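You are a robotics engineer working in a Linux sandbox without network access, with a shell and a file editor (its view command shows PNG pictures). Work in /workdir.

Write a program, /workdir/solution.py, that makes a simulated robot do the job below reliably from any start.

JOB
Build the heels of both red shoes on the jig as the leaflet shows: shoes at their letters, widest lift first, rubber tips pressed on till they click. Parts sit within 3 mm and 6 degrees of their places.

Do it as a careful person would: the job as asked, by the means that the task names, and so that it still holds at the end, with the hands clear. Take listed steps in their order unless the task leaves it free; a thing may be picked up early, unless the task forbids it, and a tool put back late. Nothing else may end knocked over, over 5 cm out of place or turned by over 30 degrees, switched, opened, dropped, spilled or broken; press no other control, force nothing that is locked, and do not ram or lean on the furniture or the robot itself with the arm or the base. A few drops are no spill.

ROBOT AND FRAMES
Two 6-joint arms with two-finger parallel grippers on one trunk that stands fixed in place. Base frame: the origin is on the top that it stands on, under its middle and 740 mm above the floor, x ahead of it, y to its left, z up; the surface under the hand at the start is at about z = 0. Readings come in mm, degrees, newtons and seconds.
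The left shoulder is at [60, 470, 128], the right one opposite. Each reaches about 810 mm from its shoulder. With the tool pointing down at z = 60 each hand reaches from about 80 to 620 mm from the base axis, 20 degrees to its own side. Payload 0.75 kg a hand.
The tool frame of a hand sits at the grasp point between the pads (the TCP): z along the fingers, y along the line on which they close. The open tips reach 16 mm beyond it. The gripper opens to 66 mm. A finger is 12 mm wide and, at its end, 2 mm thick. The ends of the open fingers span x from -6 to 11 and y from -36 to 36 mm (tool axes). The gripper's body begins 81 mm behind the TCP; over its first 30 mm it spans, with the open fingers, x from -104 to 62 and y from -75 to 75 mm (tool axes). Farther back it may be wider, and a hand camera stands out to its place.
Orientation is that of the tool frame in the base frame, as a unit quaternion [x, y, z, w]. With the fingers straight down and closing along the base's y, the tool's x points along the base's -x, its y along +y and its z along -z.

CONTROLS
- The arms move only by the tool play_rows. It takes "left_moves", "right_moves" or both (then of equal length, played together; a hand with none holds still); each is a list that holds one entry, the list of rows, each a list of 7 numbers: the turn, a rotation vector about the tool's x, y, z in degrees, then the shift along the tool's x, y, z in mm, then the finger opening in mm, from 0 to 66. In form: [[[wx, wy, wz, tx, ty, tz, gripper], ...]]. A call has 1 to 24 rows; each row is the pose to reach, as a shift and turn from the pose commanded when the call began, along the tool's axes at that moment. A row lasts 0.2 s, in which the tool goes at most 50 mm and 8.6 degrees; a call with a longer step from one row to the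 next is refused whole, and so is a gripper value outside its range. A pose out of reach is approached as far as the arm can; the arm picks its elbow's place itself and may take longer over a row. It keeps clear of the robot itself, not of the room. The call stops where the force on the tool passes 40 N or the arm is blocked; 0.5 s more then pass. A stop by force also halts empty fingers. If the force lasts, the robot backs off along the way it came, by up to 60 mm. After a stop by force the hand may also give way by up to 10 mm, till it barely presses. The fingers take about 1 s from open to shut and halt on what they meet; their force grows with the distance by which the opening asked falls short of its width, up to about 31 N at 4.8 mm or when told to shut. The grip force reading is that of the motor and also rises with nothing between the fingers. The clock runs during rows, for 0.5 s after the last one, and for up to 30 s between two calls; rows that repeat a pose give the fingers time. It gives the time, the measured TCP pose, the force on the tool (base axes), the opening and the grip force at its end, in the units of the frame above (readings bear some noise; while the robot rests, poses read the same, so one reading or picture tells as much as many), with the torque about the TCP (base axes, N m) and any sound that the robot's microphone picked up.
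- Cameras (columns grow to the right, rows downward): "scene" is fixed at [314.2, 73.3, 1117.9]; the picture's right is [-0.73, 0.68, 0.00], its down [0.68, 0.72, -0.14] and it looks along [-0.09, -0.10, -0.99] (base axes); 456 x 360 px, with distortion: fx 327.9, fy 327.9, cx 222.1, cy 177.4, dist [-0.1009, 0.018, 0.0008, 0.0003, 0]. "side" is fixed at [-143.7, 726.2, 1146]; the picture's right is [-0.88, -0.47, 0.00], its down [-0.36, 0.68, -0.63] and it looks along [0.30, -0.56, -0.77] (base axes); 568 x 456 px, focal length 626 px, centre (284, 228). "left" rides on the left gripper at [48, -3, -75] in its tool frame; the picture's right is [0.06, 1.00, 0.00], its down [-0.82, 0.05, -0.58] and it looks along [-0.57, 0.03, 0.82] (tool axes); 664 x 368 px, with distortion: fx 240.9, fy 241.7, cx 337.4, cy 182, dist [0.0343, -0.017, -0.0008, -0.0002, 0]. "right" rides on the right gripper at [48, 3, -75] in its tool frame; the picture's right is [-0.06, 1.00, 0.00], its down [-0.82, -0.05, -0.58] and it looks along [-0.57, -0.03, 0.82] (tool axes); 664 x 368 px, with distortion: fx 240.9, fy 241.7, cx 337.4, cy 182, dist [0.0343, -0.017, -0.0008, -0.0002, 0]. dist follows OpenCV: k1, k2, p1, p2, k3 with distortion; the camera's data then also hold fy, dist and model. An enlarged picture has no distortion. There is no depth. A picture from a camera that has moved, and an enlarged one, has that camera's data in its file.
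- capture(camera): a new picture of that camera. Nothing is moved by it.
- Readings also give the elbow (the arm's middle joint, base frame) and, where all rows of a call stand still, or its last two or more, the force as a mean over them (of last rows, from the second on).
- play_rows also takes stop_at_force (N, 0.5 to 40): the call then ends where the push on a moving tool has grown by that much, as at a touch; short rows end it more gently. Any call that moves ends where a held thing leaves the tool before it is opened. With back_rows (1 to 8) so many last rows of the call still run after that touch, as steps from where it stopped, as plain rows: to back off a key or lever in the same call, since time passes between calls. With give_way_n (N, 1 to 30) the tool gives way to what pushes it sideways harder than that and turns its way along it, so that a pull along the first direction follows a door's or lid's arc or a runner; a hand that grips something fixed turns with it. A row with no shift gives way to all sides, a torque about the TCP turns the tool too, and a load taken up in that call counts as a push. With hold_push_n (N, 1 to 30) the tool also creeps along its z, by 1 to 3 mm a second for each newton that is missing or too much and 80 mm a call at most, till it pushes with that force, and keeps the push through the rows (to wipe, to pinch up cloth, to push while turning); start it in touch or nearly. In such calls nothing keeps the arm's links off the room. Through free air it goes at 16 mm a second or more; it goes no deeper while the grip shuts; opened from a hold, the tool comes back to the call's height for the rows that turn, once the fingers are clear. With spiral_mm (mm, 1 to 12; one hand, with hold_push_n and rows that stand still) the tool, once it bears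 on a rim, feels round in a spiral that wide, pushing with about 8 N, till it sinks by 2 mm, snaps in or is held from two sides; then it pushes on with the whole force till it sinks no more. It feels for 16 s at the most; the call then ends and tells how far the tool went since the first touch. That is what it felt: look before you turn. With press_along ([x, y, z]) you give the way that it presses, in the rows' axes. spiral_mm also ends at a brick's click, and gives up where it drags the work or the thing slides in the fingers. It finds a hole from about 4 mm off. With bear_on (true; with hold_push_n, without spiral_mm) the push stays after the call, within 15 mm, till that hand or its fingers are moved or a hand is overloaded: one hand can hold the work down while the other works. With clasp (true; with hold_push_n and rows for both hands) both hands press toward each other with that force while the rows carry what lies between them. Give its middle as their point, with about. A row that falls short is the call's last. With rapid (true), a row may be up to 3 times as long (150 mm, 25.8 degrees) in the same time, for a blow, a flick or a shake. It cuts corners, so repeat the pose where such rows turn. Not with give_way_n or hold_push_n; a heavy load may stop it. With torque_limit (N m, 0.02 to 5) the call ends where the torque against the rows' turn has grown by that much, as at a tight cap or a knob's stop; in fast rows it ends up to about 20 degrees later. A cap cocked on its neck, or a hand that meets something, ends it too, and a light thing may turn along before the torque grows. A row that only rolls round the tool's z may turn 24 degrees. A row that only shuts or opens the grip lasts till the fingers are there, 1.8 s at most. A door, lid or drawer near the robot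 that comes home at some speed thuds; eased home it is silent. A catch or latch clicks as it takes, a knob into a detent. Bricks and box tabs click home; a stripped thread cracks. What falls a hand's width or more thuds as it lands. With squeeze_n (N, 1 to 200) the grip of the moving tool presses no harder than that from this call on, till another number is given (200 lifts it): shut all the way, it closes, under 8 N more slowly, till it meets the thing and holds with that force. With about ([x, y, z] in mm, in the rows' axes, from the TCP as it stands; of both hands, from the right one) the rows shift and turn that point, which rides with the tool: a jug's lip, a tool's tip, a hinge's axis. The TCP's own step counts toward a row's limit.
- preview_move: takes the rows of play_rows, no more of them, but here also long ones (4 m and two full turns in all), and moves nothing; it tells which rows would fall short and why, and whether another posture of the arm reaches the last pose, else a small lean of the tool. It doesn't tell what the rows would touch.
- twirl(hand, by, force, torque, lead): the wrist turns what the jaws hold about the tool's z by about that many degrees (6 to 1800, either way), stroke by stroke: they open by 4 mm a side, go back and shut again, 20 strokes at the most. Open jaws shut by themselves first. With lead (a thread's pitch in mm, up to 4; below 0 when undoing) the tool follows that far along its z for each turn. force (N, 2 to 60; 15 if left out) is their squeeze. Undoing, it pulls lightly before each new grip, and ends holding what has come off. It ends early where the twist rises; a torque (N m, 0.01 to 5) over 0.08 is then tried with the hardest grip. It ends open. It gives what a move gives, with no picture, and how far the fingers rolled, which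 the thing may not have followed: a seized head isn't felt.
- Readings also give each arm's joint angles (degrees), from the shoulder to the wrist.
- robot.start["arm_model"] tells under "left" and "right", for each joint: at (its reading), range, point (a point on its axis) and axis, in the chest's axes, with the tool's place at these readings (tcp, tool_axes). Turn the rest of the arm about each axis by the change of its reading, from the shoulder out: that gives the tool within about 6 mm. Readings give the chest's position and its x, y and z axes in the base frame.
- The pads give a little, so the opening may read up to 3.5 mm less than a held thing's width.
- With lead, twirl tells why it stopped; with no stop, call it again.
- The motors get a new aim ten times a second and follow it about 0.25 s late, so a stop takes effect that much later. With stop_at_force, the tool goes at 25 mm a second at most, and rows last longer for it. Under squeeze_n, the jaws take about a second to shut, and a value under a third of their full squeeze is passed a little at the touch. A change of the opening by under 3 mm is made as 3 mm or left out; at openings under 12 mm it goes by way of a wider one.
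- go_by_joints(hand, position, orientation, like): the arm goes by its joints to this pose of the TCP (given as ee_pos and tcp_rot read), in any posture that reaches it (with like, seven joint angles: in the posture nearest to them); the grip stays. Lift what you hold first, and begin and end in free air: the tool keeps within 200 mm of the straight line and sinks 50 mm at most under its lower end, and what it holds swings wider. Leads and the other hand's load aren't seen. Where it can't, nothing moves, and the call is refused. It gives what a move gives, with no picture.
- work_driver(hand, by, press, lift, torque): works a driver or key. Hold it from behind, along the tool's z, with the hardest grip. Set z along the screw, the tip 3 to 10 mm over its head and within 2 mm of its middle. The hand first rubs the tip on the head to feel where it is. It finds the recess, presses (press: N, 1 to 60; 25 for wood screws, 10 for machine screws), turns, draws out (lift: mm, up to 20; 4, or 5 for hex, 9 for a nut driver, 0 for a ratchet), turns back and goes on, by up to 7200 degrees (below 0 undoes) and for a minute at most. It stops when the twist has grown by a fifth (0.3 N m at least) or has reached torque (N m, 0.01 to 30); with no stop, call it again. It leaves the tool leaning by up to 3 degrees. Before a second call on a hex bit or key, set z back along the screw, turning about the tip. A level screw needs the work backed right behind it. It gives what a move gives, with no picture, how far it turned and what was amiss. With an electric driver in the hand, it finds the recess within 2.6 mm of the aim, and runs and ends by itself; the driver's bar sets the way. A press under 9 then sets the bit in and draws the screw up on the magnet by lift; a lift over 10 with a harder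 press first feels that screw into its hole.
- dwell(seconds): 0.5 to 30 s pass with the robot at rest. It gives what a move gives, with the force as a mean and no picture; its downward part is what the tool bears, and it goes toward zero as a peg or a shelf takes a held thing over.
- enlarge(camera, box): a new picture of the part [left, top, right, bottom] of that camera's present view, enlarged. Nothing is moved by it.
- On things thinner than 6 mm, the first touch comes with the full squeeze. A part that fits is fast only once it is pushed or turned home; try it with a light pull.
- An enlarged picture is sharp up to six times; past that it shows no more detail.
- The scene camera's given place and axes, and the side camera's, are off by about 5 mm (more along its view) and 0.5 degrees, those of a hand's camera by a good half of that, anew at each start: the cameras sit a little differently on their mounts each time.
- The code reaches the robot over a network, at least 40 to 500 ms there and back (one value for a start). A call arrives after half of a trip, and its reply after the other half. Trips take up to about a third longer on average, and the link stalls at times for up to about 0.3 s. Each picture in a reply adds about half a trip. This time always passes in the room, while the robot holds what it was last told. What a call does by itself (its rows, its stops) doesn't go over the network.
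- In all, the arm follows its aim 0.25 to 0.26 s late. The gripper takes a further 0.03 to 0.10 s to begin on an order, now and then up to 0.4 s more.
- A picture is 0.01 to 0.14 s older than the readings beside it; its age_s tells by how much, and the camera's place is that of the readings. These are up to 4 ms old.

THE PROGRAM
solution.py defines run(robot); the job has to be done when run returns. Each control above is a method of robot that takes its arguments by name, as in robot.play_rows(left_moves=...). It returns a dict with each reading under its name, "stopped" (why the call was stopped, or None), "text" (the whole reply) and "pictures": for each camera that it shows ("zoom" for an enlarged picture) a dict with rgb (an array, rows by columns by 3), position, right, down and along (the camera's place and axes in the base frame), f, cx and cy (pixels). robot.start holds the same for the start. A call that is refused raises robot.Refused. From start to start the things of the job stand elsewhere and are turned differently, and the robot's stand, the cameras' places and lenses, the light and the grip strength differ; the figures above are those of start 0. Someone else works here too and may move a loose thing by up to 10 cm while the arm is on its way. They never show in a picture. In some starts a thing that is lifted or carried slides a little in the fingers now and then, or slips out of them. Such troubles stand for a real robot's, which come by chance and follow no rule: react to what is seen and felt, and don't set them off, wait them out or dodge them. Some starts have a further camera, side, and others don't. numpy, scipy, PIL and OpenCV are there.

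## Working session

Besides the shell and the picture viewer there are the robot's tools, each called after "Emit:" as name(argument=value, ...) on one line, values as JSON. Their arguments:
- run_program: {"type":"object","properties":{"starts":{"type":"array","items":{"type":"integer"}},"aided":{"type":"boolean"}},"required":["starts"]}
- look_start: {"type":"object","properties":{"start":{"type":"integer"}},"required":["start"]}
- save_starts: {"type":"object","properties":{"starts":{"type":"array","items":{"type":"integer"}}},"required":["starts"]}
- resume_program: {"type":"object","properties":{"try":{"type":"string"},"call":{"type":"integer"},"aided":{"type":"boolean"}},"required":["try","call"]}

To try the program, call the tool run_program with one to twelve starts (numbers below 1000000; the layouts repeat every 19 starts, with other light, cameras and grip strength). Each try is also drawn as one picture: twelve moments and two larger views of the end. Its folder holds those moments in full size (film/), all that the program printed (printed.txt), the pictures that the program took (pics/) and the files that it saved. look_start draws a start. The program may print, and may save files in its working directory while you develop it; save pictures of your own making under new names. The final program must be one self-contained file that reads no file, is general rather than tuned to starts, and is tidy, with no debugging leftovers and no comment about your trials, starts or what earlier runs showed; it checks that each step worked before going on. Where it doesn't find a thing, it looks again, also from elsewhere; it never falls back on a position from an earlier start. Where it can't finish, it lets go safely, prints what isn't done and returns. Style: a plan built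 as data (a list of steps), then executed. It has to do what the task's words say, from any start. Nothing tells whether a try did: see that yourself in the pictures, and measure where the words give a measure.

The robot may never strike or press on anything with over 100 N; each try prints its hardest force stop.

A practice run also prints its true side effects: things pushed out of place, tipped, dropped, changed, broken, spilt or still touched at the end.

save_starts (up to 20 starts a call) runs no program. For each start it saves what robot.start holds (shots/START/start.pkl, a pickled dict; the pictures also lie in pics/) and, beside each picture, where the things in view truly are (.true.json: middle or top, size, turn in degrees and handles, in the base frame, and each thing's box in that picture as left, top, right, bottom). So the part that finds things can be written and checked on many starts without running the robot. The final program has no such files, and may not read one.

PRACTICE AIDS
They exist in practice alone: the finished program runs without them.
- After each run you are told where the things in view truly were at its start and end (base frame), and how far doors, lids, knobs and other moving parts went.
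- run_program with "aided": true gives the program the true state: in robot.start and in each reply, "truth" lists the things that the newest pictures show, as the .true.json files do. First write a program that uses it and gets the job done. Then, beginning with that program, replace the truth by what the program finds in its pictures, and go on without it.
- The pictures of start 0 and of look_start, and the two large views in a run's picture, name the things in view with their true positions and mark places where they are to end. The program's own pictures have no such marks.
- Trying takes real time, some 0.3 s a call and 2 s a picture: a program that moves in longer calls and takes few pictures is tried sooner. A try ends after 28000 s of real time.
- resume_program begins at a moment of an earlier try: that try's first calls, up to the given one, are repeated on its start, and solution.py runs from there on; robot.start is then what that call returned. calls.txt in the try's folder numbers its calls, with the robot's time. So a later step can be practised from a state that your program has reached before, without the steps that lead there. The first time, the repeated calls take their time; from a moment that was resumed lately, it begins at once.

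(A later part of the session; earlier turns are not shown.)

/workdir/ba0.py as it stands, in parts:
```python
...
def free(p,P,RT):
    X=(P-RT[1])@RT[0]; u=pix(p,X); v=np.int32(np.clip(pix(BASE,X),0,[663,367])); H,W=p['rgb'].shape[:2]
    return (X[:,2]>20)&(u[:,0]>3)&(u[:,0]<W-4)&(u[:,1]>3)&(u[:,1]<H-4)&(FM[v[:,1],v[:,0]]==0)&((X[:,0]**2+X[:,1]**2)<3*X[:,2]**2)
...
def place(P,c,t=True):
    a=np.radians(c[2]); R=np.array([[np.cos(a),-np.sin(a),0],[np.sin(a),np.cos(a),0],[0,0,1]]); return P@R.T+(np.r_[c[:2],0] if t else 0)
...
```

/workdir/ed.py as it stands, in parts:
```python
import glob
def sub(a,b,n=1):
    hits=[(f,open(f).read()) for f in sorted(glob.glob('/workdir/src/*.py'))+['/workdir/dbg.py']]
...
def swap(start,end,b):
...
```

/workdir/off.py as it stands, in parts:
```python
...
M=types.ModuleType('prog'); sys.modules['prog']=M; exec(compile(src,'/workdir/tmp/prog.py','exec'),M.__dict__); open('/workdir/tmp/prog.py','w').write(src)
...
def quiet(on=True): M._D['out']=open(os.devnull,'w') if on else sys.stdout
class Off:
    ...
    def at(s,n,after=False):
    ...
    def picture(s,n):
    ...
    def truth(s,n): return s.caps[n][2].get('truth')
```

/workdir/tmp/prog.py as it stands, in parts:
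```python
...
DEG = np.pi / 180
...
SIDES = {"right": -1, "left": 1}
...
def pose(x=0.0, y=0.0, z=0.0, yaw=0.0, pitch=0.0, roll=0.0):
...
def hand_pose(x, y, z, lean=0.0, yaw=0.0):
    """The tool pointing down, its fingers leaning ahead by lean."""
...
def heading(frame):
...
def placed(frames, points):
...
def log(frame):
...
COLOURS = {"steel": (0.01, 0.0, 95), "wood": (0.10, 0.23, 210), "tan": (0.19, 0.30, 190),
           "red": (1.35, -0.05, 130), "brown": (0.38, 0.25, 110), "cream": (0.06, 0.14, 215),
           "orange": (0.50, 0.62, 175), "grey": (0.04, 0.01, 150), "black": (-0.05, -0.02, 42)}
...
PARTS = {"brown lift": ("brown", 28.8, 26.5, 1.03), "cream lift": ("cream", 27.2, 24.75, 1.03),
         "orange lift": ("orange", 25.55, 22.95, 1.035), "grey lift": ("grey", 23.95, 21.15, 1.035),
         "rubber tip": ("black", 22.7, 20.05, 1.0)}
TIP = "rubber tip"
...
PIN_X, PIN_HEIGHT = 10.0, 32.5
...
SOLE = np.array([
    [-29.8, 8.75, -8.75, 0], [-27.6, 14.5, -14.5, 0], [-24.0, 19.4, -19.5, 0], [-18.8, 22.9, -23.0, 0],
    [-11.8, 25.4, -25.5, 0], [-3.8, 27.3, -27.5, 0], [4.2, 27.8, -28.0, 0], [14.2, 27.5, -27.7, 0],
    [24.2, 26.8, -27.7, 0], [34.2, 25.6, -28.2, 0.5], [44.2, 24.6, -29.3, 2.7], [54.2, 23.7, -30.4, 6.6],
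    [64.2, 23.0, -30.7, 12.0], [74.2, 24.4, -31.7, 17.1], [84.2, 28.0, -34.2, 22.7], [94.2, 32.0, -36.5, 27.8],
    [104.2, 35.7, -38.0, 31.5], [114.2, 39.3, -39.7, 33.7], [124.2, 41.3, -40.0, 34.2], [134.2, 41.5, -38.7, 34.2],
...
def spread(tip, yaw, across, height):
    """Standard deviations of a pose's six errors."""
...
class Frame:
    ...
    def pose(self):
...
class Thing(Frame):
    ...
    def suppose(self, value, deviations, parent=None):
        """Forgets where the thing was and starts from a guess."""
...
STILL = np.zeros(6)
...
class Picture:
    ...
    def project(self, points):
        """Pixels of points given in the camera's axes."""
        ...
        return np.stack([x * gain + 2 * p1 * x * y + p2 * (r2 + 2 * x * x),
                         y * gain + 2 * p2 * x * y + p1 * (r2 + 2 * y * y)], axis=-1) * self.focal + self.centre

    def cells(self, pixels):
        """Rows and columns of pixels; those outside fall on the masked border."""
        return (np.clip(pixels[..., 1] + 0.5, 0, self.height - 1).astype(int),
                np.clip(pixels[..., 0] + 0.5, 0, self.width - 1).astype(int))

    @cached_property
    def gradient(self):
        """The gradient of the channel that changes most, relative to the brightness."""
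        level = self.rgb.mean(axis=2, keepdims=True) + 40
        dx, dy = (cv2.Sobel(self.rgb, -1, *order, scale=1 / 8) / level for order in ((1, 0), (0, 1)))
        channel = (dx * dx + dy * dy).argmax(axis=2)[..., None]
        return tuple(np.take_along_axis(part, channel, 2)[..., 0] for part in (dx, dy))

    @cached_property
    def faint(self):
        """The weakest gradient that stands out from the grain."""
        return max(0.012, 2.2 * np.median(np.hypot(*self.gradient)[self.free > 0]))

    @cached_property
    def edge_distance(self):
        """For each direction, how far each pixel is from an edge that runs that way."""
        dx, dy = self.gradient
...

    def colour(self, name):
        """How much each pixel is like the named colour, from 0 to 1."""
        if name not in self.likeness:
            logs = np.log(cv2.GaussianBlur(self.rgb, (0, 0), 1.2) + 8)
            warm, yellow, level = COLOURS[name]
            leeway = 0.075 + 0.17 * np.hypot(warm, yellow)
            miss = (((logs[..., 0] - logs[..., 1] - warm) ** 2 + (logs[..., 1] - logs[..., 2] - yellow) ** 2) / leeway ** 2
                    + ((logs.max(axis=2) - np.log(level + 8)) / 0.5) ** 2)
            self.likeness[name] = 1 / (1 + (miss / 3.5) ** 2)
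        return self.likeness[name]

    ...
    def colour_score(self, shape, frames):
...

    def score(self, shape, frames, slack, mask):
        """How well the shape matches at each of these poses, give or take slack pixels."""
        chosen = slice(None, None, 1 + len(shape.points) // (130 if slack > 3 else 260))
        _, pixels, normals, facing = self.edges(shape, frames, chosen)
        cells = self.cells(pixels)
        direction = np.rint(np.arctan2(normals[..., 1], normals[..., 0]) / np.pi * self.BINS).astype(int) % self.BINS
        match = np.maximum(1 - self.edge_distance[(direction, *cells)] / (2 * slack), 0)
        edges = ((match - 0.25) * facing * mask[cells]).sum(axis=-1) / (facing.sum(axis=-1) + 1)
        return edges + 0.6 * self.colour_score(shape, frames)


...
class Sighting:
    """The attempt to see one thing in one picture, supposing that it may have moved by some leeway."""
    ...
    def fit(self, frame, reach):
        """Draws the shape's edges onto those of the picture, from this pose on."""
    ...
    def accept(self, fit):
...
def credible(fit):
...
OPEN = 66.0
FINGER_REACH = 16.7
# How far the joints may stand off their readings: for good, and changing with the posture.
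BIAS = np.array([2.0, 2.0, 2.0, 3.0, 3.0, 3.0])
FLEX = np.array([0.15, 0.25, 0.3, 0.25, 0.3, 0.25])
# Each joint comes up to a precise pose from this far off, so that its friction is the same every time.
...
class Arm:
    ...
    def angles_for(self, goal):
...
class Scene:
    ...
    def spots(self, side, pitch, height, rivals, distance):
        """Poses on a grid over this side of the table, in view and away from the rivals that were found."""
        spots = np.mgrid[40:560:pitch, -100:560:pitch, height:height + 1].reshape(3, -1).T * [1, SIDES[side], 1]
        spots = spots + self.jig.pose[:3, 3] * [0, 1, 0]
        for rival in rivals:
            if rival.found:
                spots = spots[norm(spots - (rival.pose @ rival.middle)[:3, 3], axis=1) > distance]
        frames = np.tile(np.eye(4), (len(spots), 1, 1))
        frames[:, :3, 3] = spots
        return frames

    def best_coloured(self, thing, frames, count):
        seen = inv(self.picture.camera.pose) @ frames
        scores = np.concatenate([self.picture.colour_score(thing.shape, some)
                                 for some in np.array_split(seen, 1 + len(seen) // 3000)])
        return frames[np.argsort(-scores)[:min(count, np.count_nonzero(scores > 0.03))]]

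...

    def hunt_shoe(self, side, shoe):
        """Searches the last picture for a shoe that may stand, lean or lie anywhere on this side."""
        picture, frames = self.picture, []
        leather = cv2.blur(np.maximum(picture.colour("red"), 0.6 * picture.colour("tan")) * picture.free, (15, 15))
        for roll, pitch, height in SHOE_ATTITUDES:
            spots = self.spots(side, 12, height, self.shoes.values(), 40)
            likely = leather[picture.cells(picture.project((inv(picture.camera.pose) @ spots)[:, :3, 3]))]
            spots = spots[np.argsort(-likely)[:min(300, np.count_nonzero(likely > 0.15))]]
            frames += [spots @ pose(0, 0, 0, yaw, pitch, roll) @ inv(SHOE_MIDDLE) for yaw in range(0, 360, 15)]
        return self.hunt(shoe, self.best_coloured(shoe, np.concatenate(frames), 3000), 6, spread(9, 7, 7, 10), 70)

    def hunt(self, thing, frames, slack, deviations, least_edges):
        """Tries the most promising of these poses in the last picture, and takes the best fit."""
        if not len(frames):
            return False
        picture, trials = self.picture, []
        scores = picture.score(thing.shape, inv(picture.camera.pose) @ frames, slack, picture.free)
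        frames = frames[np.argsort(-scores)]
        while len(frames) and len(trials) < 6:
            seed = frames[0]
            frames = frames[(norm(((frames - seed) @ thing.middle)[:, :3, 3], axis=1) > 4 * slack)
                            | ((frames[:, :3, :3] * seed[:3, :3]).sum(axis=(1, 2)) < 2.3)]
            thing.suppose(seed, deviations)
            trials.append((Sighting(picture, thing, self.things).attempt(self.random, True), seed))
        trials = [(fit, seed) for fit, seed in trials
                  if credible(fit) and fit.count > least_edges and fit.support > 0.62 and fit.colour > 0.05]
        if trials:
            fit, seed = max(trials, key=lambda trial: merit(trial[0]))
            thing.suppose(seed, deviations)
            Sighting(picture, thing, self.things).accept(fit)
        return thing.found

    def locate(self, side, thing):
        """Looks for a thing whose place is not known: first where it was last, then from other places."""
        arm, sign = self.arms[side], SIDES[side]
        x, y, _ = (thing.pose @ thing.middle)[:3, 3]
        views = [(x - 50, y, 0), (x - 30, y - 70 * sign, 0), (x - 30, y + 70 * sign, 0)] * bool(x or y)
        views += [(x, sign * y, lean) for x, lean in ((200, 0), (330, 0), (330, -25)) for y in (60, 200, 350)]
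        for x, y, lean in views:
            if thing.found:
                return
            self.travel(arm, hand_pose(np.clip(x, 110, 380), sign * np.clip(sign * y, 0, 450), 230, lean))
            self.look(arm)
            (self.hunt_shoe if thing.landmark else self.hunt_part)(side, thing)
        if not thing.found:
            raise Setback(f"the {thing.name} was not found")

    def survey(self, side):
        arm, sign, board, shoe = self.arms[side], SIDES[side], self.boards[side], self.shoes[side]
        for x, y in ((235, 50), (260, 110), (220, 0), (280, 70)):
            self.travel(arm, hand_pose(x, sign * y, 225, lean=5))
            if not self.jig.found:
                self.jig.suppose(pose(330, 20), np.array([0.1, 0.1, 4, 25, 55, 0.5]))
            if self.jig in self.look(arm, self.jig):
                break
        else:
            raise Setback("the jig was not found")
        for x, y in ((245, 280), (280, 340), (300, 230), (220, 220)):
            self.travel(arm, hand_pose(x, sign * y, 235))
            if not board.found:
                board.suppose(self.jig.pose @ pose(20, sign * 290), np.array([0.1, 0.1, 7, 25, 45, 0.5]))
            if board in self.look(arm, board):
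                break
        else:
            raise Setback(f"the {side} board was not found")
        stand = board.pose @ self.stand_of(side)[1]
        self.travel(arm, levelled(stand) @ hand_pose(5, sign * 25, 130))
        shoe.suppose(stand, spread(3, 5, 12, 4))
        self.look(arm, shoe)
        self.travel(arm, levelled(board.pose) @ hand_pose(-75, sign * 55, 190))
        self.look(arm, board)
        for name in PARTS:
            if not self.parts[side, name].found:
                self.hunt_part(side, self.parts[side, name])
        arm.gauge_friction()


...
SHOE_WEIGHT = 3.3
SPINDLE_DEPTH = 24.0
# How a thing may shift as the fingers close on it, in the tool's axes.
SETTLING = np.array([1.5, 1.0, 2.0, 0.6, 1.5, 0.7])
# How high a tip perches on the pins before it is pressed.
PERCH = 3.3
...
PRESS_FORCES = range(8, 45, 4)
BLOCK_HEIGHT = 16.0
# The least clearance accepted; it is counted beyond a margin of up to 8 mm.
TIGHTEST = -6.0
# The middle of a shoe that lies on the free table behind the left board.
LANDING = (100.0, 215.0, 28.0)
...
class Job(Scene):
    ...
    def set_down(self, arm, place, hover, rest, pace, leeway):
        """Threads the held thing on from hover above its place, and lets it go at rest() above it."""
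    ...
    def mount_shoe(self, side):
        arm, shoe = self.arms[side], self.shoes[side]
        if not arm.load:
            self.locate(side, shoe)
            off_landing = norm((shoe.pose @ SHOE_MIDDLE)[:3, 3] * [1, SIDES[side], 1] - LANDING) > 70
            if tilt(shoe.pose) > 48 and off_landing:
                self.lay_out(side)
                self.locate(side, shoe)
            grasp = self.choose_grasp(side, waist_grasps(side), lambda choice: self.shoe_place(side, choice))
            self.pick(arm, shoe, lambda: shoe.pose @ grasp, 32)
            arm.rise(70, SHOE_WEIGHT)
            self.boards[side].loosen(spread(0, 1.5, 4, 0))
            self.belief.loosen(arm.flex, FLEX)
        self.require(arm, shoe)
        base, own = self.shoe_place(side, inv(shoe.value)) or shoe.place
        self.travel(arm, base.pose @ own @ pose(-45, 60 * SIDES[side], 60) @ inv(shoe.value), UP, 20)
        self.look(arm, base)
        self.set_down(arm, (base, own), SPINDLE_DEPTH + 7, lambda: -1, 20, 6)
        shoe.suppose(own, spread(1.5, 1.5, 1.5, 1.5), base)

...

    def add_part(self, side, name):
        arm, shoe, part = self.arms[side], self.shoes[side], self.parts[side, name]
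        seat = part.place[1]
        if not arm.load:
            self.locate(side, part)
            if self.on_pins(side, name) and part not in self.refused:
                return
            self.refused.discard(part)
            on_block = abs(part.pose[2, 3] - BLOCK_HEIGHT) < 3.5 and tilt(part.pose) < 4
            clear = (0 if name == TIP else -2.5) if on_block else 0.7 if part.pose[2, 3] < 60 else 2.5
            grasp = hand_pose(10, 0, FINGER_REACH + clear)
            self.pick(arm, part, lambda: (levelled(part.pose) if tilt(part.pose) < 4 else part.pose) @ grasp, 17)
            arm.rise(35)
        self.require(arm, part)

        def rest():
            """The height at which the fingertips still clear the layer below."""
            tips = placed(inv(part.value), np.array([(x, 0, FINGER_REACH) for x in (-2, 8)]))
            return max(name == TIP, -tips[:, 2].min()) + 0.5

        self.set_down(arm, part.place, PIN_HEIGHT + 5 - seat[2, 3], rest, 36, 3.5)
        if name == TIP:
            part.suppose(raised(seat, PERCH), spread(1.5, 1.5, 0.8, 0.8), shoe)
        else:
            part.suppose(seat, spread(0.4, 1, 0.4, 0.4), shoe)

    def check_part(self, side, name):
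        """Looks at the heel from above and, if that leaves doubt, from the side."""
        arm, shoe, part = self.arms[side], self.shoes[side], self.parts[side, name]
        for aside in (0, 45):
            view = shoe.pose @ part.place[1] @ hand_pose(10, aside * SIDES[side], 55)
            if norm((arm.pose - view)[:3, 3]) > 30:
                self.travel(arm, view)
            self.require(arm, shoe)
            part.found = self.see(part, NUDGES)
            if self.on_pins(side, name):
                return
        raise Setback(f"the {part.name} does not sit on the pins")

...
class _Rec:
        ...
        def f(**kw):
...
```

View /workdir/tmp/a.png

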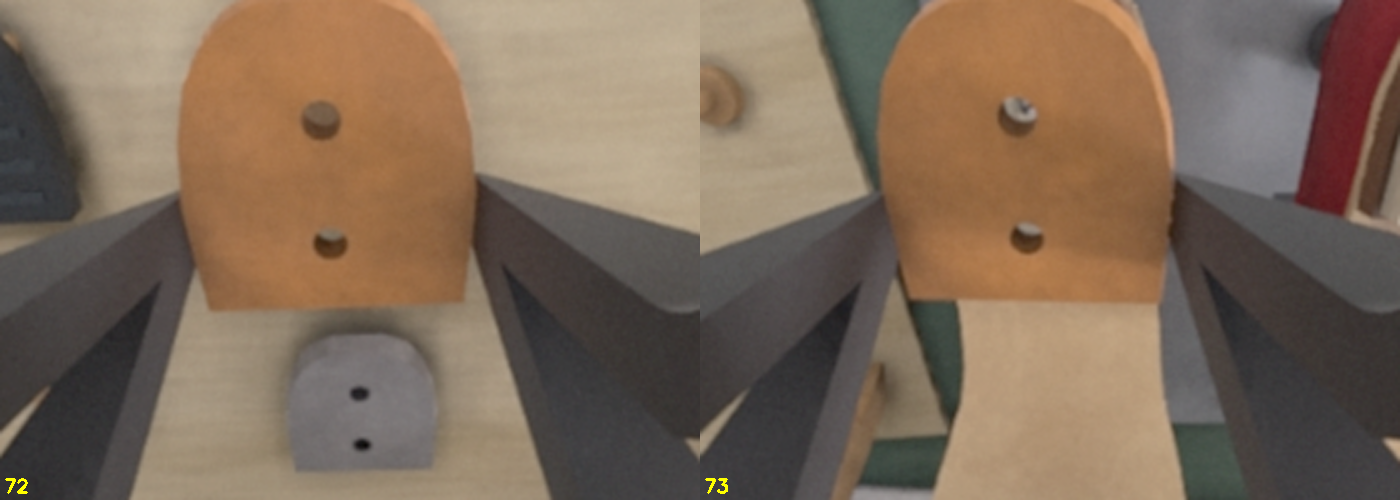

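```bash
cd /workdir && cat > e1.py <<'E'
from ed import *
# contrast pre-filter
sub('''    def colour(self, name):
        """How much each pixel is like the named colour, from 0 to 1."""
        if name not in self.likeness:
            logs = np.log(cv2.GaussianBlur(self.rgb, (0, 0), 1.2) + 8)
            warm, yellow, level = COLOURS[name]
''','''    @cached_property
    def logs(self):
        return np.log(cv2.GaussianBlur(self.rgb, (0, 0), 1.2) + 8)

    def colour(self, name):
        """How much each pixel is like the named colour, from 0 to 1."""
        if name not in self.likeness:
            logs, (warm, yellow, level) = self.logs, COLOURS[name]
''')
sub('''    def score(self, shape, frames, slack, mask):
''','''    def blob_score(self, shape, frames):
        """How much a plain shape stands out at these poses: of its colour within, and of another around."""
        (name, inner, *_), (_, outer, *_) = shape.patches
        within, around = (self.cells(self.project(placed(frames, points))) for points in (inner, outer))
        contrast = norm(self.logs[around] - np.median(self.logs[within], axis=1, keepdims=True), axis=2)
        return ((self.colour(name)[within] * self.free[within]).mean(axis=1) - 0.25) * np.tanh(contrast / 0.12).mean(axis=1)

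    def score(self, shape, frames, slack, mask):
''')
swap('    def best_coloured(','    def hunt_shoe(','''    def best_scored(self, score, thing, frames, count):
        seen = inv(self.picture.camera.pose) @ frames
        scores = np.concatenate([score(thing.shape, some) for some in np.array_split(seen, 1 + len(seen) // 3000)])
        return frames[np.argsort(-scores)[:min(count, np.count_nonzero(scores > 0.03))]]

    def hunt_part(self, side, part):
        """Searches the last picture for a part on the table, the board, the jig or its shoe."""
        frames, shoe = list(self.spots(side, 6, 12, self.parts.values(), 25)), self.shoes[side]
        if shoe.found:
            slope = np.gradient(SOLE[:, 3], SOLE[:, 0])
            frames += [shoe.pose @ pose(x, y, np.interp(x, SOLE[:, 0], SOLE[:, 3]),
                                        pitch=-np.interp(x, SOLE[:, 0], slope) / DEG)
                       for x in range(30, 200, 6) for y in range(-30, 31, 6)]
            frames += [shoe.pose @ pose(x, y, z) for x in range(-24, 25, 6) for y in range(-18, 19, 6)
                       for z in (part.place[1][2, 3], PIN_HEIGHT)]
        frames = self.best_scored(self.picture.blob_score, part, np.array(frames), 600)
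        frames = np.concatenate([frames @ pose(yaw=yaw) for yaw in range(0, 360, 24)])
        return self.hunt(part, frames, 3.5, spread(1.5, 10, 4, 6), 30, 0.72)

''')
sub('''        return self.hunt(shoe, self.best_coloured(shoe, np.concatenate(frames), 3000), 6, spread(9, 7, 7, 10), 70)
''','''        frames = self.best_scored(picture.colour_score, shoe, np.concatenate(frames), 3000)
        return self.hunt(shoe, frames, 6, spread(9, 7, 7, 10), 70, 0.62)
''')
sub('def hunt(self, thing, frames, slack, deviations, least_edges):','def hunt(self, thing, frames, slack, deviations, least_edges, least_support):')
sub("        picture, trials = self.picture, []\n","        picture, trials, last = self.picture, [], thing.pose\n")
sub('''fit.support > 0.62 and fit.colour > 0.05]
''','''fit.support > least_support and fit.colour > 0.05]
''')
sub('''            Sighting(picture, thing, self.things).accept(fit)
        return thing.found
''','''            Sighting(picture, thing, self.things).accept(fit)
        else:
            thing.suppose(last, deviations)
        return thing.found
''')
sub('''        views = [(x - 50, y, 0), (x - 30, y - 70 * sign, 0), (x - 30, y + 70 * sign, 0)] * bool(x or y)
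''','''        views = [(x - 60, y, 0), (x - 100, y - 70 * sign, 0), (x - 20, y + 70 * sign, 0)]
''')
sub('''        for name in PARTS:
            if not self.parts[side, name].found:
                self.hunt_part(side, self.parts[side, name])
''','''        for part in (self.parts[side, name] for name in PARTS):
            if not part.found:
                part.suppose(board.pose @ pose(0, sign * 50), STILL)
                self.hunt_part(side, part)
''')
# leaning grasp
sub('''            clear = (0 if name == TIP else -2.5) if on_block else 0.7 if part.pose[2, 3] < 60 else 2.5
            grasp = hand_pose(10, 0, FINGER_REACH + clear)
''','''            clear = (0 if name == TIP else -2.5) if on_block else 0.7 if part.pose[2, 3] < 60 else 2.5
            grasp = self.pinch(side, clear)
''')
sub('''    def add_part(self, side, name):
''','''    def pinch(self, side, height):
        """The tool's pose with the fingertips this high on a part; it leans where that spares the arm a stretch."""
        over_heel = self.shoes[side].pose @ hand_pose(10, 0, 50)
        lean = 20 * (self.arms[side].angles_for(over_heel)[2] + self.arms[side].bias.value[2] < LEAST_BEND)
        return hand_pose(1.8, 0, height - lean / 25, lean) @ pose(-FINGERTIP[1], 0, -FINGER_REACH)

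    def add_part(self, side, name):
''')
sub('''            tips = placed(inv(part.value), np.array([(x, 0, FINGER_REACH) for x in (-2, 8)]))
            return max(name == TIP, -tips[:, 2].min()) + 0.5
''','''            tips = np.array([(x, sign * arm.width / 2, FINGER_REACH) for x in FINGERTIP for sign in (1, -1)])
            return max(name == TIP, -placed(inv(part.value), tips)[:, 2].min()) + 0.5
''')
sub('FINGER_REACH = 16.7\n','FINGER_REACH = 16.7\n# Where the two corners of a fingertip lie on the tool\'s x.\nFINGERTIP = (-1.9, 8.2)\n')
sub('''            view = shoe.pose @ part.place[1] @ hand_pose(10, aside * SIDES[side], 55)
''','''            view = shoe.pose @ part.place[1] @ pose(y=aside * SIDES[side]) @ self.pinch(side, 38)
''')
sub('BLOCK_HEIGHT = 16.0\n','''BLOCK_HEIGHT = 16.0
# With its elbow bent less than this, an arm is too near its full stretch for fine work.
LEAST_BEND = 46.0
''')
sub('''        self.set_down(arm, (base, own), SPINDLE_DEPTH + 7, lambda: -1, 20, 6)
''','''        aim = own @ pose(*np.multiply(SPINDLE_AIM, [1, SIDES[side]]))
        self.set_down(arm, (base, aim), SPINDLE_DEPTH + 7, lambda: -1, 20, 6)
''')
sub('SPINDLE_DEPTH = 24.0\n','''SPINDLE_DEPTH = 24.0
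# A held shoe meets the spindle best this far ahead and outward of its seat.
SPINDLE_AIM = (1.3, 1.0)
''')
E
python e1.py; cat > t30.py <<'E'
"hunts on the recorded survey pictures"
from off import *
import time
quiet(); np.set_printoptions(precision=1,suppress=True,linewidth=200)
for d in sorted(sum((glob.glob(f'/workdir/runs/{r}*') for r in sys.argv[1:]),[])):
    O=Off(d[14:]); line=[]; t0=time.time()
    for side in ('left','right'):
        n=[n for n,(s,w,a,b) in O.snaps.items() if w==[side+' board'] and n<12][-1]
        O.picture(n); j=O.job; T=O.truth(n) or []
        for k in M.PARTS: j.parts[side,k].found=False
        for k in M.PARTS:
            p=j.parts[side,k]; sup=[]
            acc=M.Sighting.accept
            M.Sighting.accept=lambda s,f:(sup.append(f.support),acc(s,f)); ok=j.hunt_part(side,p); M.Sighting.accept=acc
            c=p.pose[:3,3]+[0,0,4]; e=min([np.linalg.norm(c-t['centre']) for t in T if k.split()[0] in t['name']] or [0])
            line.append('%.2f'%sup[0]+'(%.0f!)'%e*int(e>16) if ok else 'MISS-'+k[:5])
    print(d[14:],*line,'%.0fs'%(time.time()-t0),flush=True)
E
python t30.py 017 018; python - <<'E'
from off import *
quiet()
for r in ('018_start7','018_start11','018_start12','018_start14','018_start9','018_start10','018_start13'):
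    O=Off(r); j=O.at(45,True)
    print(r,[ (s,round(j.arms[s].angles_for(j.shoes[s].pose@M.hand_pose(10,0,50))[2]+j.arms[s].bias.value[2],1), round(j.arms[s].bias.value[2],1)) for s in M.SIDES])
E
```

```text
017_start0 0.96 0.94 0.86 0.88 MISS-rubbe 0.99 0.94 1.00 0.83 1.00 16s
017_start1 0.93 0.97 0.90(24!) MISS-grey  MISS-rubbe 1.00 0.94 0.98 0.95 0.97 13s
017_start4 0.97 0.94 0.82 MISS-grey  MISS-rubbe 0.86 0.86 0.97 0.83 0.92 19s
017_start6 1.00 0.96 0.88 0.83 0.80 1.00 0.95 0.97 0.88 0.99 21s
017_start7 0.96 0.93 0.85 0.88 0.74 0.99 0.96 0.89 0.89 0.96 19s
017_start8 0.97 0.91 0.88(17!) 0.88 MISS-rubbe 1.00 0.94 1.00 0.89 0.99 13s
018_start10 1.00 0.97 0.81 0.77 MISS-rubbe 1.00 0.94 1.00 0.92 1.00 15s
018_start11 0.93 0.94 0.95 0.89 MISS-rubbe 0.91 0.91 0.95 0.80 0.99 14s
018_start12 0.91 0.84 0.85 0.84 MISS-rubbe 0.99 0.95 0.98 0.84 0.93 16s
018_start13 1.00 1.00 0.90 0.84 0.73 1.00 0.97 1.00 0.77 0.88 18s
018_start14 0.95 MISS-cream 0.84 0.86 MISS-rubbe 1.00 0.90 0.95 MISS-grey  MISS-rubbe 11s
018_start15 0.94 0.96 0.90 0.88 MISS-rubbe 1.00 0.92 1.00 0.89 0.97 14s
018_start7 0.96 0.91 0.81 0.86 0.73 1.00 0.95 0.87 0.88 0.96 15s
018_start9 0.93 0.88 0.93 0.94 MISS-rubbe 0.98 0.87 0.95 MISS-grey  0.74 18s
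018_start7 [('right', np.float64(43.5), np.float64(0.6)), ('left', np.float64(93.2), np.float64(-0.2))]
018_start11 [('right', np.float64(41.0), np.float64(0.7)), ('left', np.float64(92.8), np.float64(-0.3))]
018_start12 [('right', np.float64(45.5), np.float64(0.6)), ('left', np.float64(92.1), np.float64(0.1))]
018_start14 [('right', np.float64(44.4), np.float64(0.4)), ('left', np.float64(93.8), np.float64(-0.3))]
018_start9 [('right', np.float64(64.8), np.float64(-0.4)), ('left', np.float64(80.5), np.float64(-0.6))]
018_start10 [('right', np.float64(79.9), np.float64(-0.2)), ('left', np.float64(65.8), np.float64(-0.4))]
018_start13 [('right', np.float64(66.3), np.float64(-0.6)), ('left', np.float64(79.5), np.float64(-0.4))]
```

```bash
cd /workdir && cat > e1.py <<'E'
from ed import *
sub("(self.arms[side].angles_for(over_heel)[2] + self.arms[side].bias.value[2] < LEAST_BEND)","(self.arms[side].angles_for(over_heel)[2] < LEAST_BEND)")
sub("LEAST_BEND = 46.0","LEAST_BEND = 55.0")
E
python e1.py; cat > t31.py <<'E'
from off import *
np.set_printoptions(precision=2,suppress=True,linewidth=200)
for run,n,side,k in (('018_start14',3,'left','cream lift'),('018_start14',7,'right','grey lift'),('018_start14',7,'right','rubber tip'),('018_start12',3,'left','rubber tip'),('017_start4',3,'left','grey lift')):
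    O=Off(run); O.picture(n); j=O.job; p=j.parts[side,k]; p.found=False; print(run,k)
    att=M.Sighting.attempt
    def g(s,*a):
        quiet(); f=att(s,*a); quiet(False)
        if f: print('   seed',s.thing.value[:3,3],'yaw %.0f'%M.heading(s.thing.value),'sup %.2f n%d col %.2f'%(f.support,f.count,f.colour))
        return f
    M.Sighting.attempt=g; j.hunt_part(side,p); M.Sighting.attempt=att
    print('  true',[t['centre'] for t in O.truth(n) if k.split()[0] in t['name']])
E
python t31.py
```

```text
018_start14 cream lift
   seed [538.   330.35  12.  ] yaw 72 sup 0.39 n82 col 0.42
   seed [556.   330.35  12.  ] yaw -120 sup 0.42 n77 col 0.28
   seed [532.   288.35  12.  ] yaw 48 sup 0.33 n63 col 0.42
   seed [556.   312.35  12.  ] yaw 144 sup 0.41 n79 col 0.30
   seed [544.   378.35  12.  ] yaw -72 sup 0.24 n82 col 0.54
 == hunt False
  true [[255.0, 357.0, 20.0], [340.0, -274.0, 20.0]]
018_start14 grey lift
   seed [ 340.   -186.25   12.  ] yaw 0 sup 0.69 n64 col 0.69
   seed [ 340.   -186.25   12.  ] yaw 168 sup 0.38 n68 col 0.67
   seed [ 340.   -192.25   12.  ] yaw -72 sup 0.34 n68 col 0.51
   seed [ 340.   -186.25   12.  ] yaw 96 sup 0.29 n68 col 0.66
   seed [340.    47.75  12.  ] yaw 168 sup 0.16 n57 col 0.47
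   seed [286.    35.75  12.  ] yaw 48 sup 0.24 n33 col 0.44
 == hunt False
  true [[338.0, 441.0, 20.0], [341.0, -192.0, 20.0]]
018_start14 rubber tip
   seed [ 256.   -270.25   12.  ] yaw 0 sup 0.71 n73 col 0.78
   seed [ 256.   -270.25   12.  ] yaw -96 sup 0.23 n73 col 0.76
   seed [ 256.   -270.25   12.  ] yaw -168 sup 0.26 n73 col 0.71
   seed [ 256.   -270.25   12.  ] yaw 96 sup 0.22 n73 col 0.77
   seed [ 340.   -186.25   12.  ] yaw 0 sup 0.27 n77 col 0.13
   seed [ 274.   -270.25   12.  ] yaw 0 sup 0.71 n73 col 0.78
 == hunt False
  true [[424.0, 443.0, 20.0], [255.0, -273.0, 20.0]]
018_start12 rubber tip
   seed [424.   444.52  12.  ] yaw 0 sup 0.57 n80 col 0.69
   seed [424.   444.52  12.  ] yaw 96 sup 0.31 n83 col 0.69
   seed [424.   444.52  12.  ] yaw -168 sup 0.30 n83 col 0.63
   seed [424.   444.52  12.  ] yaw -96 sup 0.34 n82 col 0.65
   seed [412.   426.52  12.  ] yaw -96 sup 0.29 n82 col 0.55
   seed [328.   126.52  12.  ] yaw -96 sup 0.11 n61 col 0.32
 == hunt False
  true [[417.0, 445.0, 20.0], [249.0, -278.0, 20.0]]
017_start4 grey lift
   seed [358.   338.78  12.  ] yaw 0 sup 0.67 n64 col 0.71
   seed [352.   332.78  12.  ] yaw 168 sup 0.54 n68 col 0.70
   seed [352.   332.78  12.  ] yaw 96 sup 0.21 n68 col 0.69
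   seed [358.   338.78  12.  ] yaw -96 sup 0.34 n68 col 0.64
   seed [346.   326.78  12.  ] yaw -72 sup 0.34 n68 col 0.64
   seed [268.   254.78  12.  ] yaw 0 sup 0.77 n57 col 0.27
    + left grey lift n57 sup0.77 sur34 col0.27 in room [263.76 258.89  45.14] ypr[-2.23 -0.62  0.17] sd [1.23 1.24 0.92 2.86 2.87 0.82]
 == hunt True
  true [[340.0, 338.0, 20.0], [334.0, -314.0, 20.0]]
```

```bash
cd /workdir && cat > e1.py <<'E'
from ed import *
sub("30, 0.72)","30)"); sub("70, 0.62)","70)"); sub("least_edges, least_support):","least_edges):")
sub('''        trials = [(fit, seed) for fit, seed in trials
                  if credible(fit) and fit.count > least_edges and fit.support > least_support and fit.colour > 0.05]
''','''        trials = [(fit, seed) for fit, seed in trials if credible(fit) and fit.count > least_edges
                  and fit.support > 0.6 and fit.colour > 0.05 and fit.surprise < 18]
''')
sub("np.mgrid[40:560:pitch,","np.mgrid[40:510:pitch,")
E
python e1.py; python t31.py 2>&1 | head -9; cat > t32.py <<'E'
"hunt for a part that is not there, in the views of the heel before it is put on"
from off import *
quiet(); np.set_printoptions(precision=1,suppress=True,linewidth=200)
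for d in sorted(sum((glob.glob(f'/workdir/runs/{r}*') for r in sys.argv[1:]),[])):
    O=Off(d[14:]); line=[]
    for n,(side,w,a,b) in O.snaps.items():
        if n>10 and w==[side+' shoe'] and b['arms'][side][4] is None:
            O.at(n,True); j=O.job
            if j.shoes[side].parent is not j.jig: continue
            k=[k for k in M.PARTS if j.parts[side,k].parent is not j.shoes[side]]
            if not k or (k[0]!='brown lift' and n%3): continue
            O.picture(n); p=j.parts[side,k[0]]; p.found=False; sup=[]
            acc=M.Sighting.accept
            M.Sighting.accept=lambda s,f:(sup.append((f.support,f.colour)),acc(s,f)); ok=j.hunt_part(side,p); M.Sighting.accept=acc
            line.append(k[0][:5]+('' if not ok else '(board)' if p.pose[2,3]<40 else ' FALSE %.2f %.2f'%sup[0]))
    print(d[14:],*line,flush=True)
E
python t32.py 018 017_start4 017_start1
```

```text
018_start14 cream lift
   seed [256.   366.35  12.  ] yaw 0 sup 0.79 n67 col 0.16
   seed [256.51 276.68 103.82] yaw 2 sup 0.41 n79 col 0.33
   seed [340.   450.35  12.  ] yaw 168 sup 0.35 n79 col 0.11
   seed [340.   456.35  12.  ] yaw -96 sup 0.24 n75 col 0.28
   seed [382.   468.35  12.  ] yaw -168 sup 0.22 n79 col 0.30
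    + left cream lift n67 sup0.79 sur2 col0.16 in room [256.98 365.32  18.71] ypr[2.85 0.24 0.46] sd [1.31 1.29 0.91 2.42 2.56 1.01]
 == hunt True
  true [[255.0, 357.0, 20.0], [340.0, -274.0, 20.0]]
017_start1 brown brown FALSE 0.60 0.37
017_start4 brown brown FALSE 0.61 0.40
018_start10 brown FALSE 0.62 0.28 brown FALSE 0.62 0.41 grey  rubbe(board)
018_start11 brown FALSE 0.62 0.35 brown FALSE 0.61 0.38 cream cream(board)
018_start12 brown brown FALSE 0.68 0.29 cream(board) grey (board) rubbe
018_start13 brown FALSE 0.61 0.37 brown rubbe(board)
018_start14 brown FALSE 0.65 0.41 brown FALSE 0.67 0.16 cream orang(board) orang grey  grey  grey (board)
018_start15 brown FALSE 0.68 0.29 brown FALSE 0.67 0.29 cream(board) grey (board) rubbe(board) rubbe
018_start7 brown FALSE 0.65 0.24 brown FALSE 0.65 0.28 cream(board) grey (board) rubbe
018_start9 brown brown FALSE 0.65 0.40 orang grey (board)
```

```bash
cd /workdir && cat > t33.py <<'E'
from off import *
quiet(); np.set_printoptions(precision=2,suppress=True,linewidth=200)
for d in sorted(sum((glob.glob(f'/workdir/runs/{r}*') for r in sys.argv[1:]),[])):
    O=Off(d[14:]); T=[];F=[];C=[]
    def lk(p,fr,sh):
        c=p.cells(p.project(M.placed(fr,sh.patches[0][1]))); m=p.free[c]>0
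        return (p.colour('brown')[c][m].mean()-p.colour('tan')[c][m].mean(), p.colour('tan')[c][m].mean())
    for name,n,fr,*_ in O.R['res']:
        if 'brown' in name:
            p=O.picture(n); sh=O.T[name].shape; a,b=lk(p,fr,sh); T.append(a); C.append(p.colour_score(sh,fr)-(b-.4))
    for n,(side,w,a,b) in O.snaps.items():
        if n>10 and w==[side+' shoe'] and b['arms'][side][4] is None:
            p=O.picture(n); j=O.job; t=j.parts[side,'brown lift']
            if j.shoes[side].parent is j.jig and t.parent is not j.shoes[side]: F.append(lk(p,M.inv(O.arm.camera.pose)@j.shoes[side].pose@M.pose(z=-7),t.shape)[0])
    print(d[14:],'true',np.percentile(T,[0,50,100]),'col',np.percentile(C,[0,50]),'false',np.array(F),flush=True)
E
python t33.py 018 017
```

```text
017_start0 true [0.33 0.52 0.68] col [0.31 0.58] false [-0.34 -0.37]
017_start1 true [0.48 0.55 0.56] col [0.53 0.63] false [-0.39 -0.35]
017_start4 true [0.24 0.58 0.61] col [0.19 0.67] false [-0.27 -0.33]
017_start6 true [0.53 0.61 0.68] col [0.47 0.61] false [-0.32 -0.33]
017_start7 true [0.35 0.56 0.67] col [0.32 0.59] false [-0.48 -0.51]
017_start8 true [0.33 0.41 0.62] col [0.31 0.46] false [-0.54 -0.51]
018_start10 true [0.41 0.53 0.6 ] col [0.46 0.56] false [-0.47 -0.32]
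018_start11 true [0.45 0.59 0.65] col [0.39 0.63] false [-0.39 -0.35]
018_start12 true [0.31 0.54 0.58] col [0.32 0.6 ] false [-0.41 -0.45]
018_start13 true [0.5  0.58 0.61] col [0.47 0.63] false [-0.36 -0.38]
018_start14 true [0.15 0.45 0.6 ] col [0.19 0.53] false [-0.33 -0.57]
018_start15 true [0.34 0.46 0.6 ] col [0.35 0.5 ] false [-0.45 -0.44]
018_start7 true [0.32 0.57 0.67] col [0.31 0.58] false [-0.45 -0.42]
018_start9 true [0.48 0.59 0.61] col [0.47 0.65] false [-0.3  -0.35]
```

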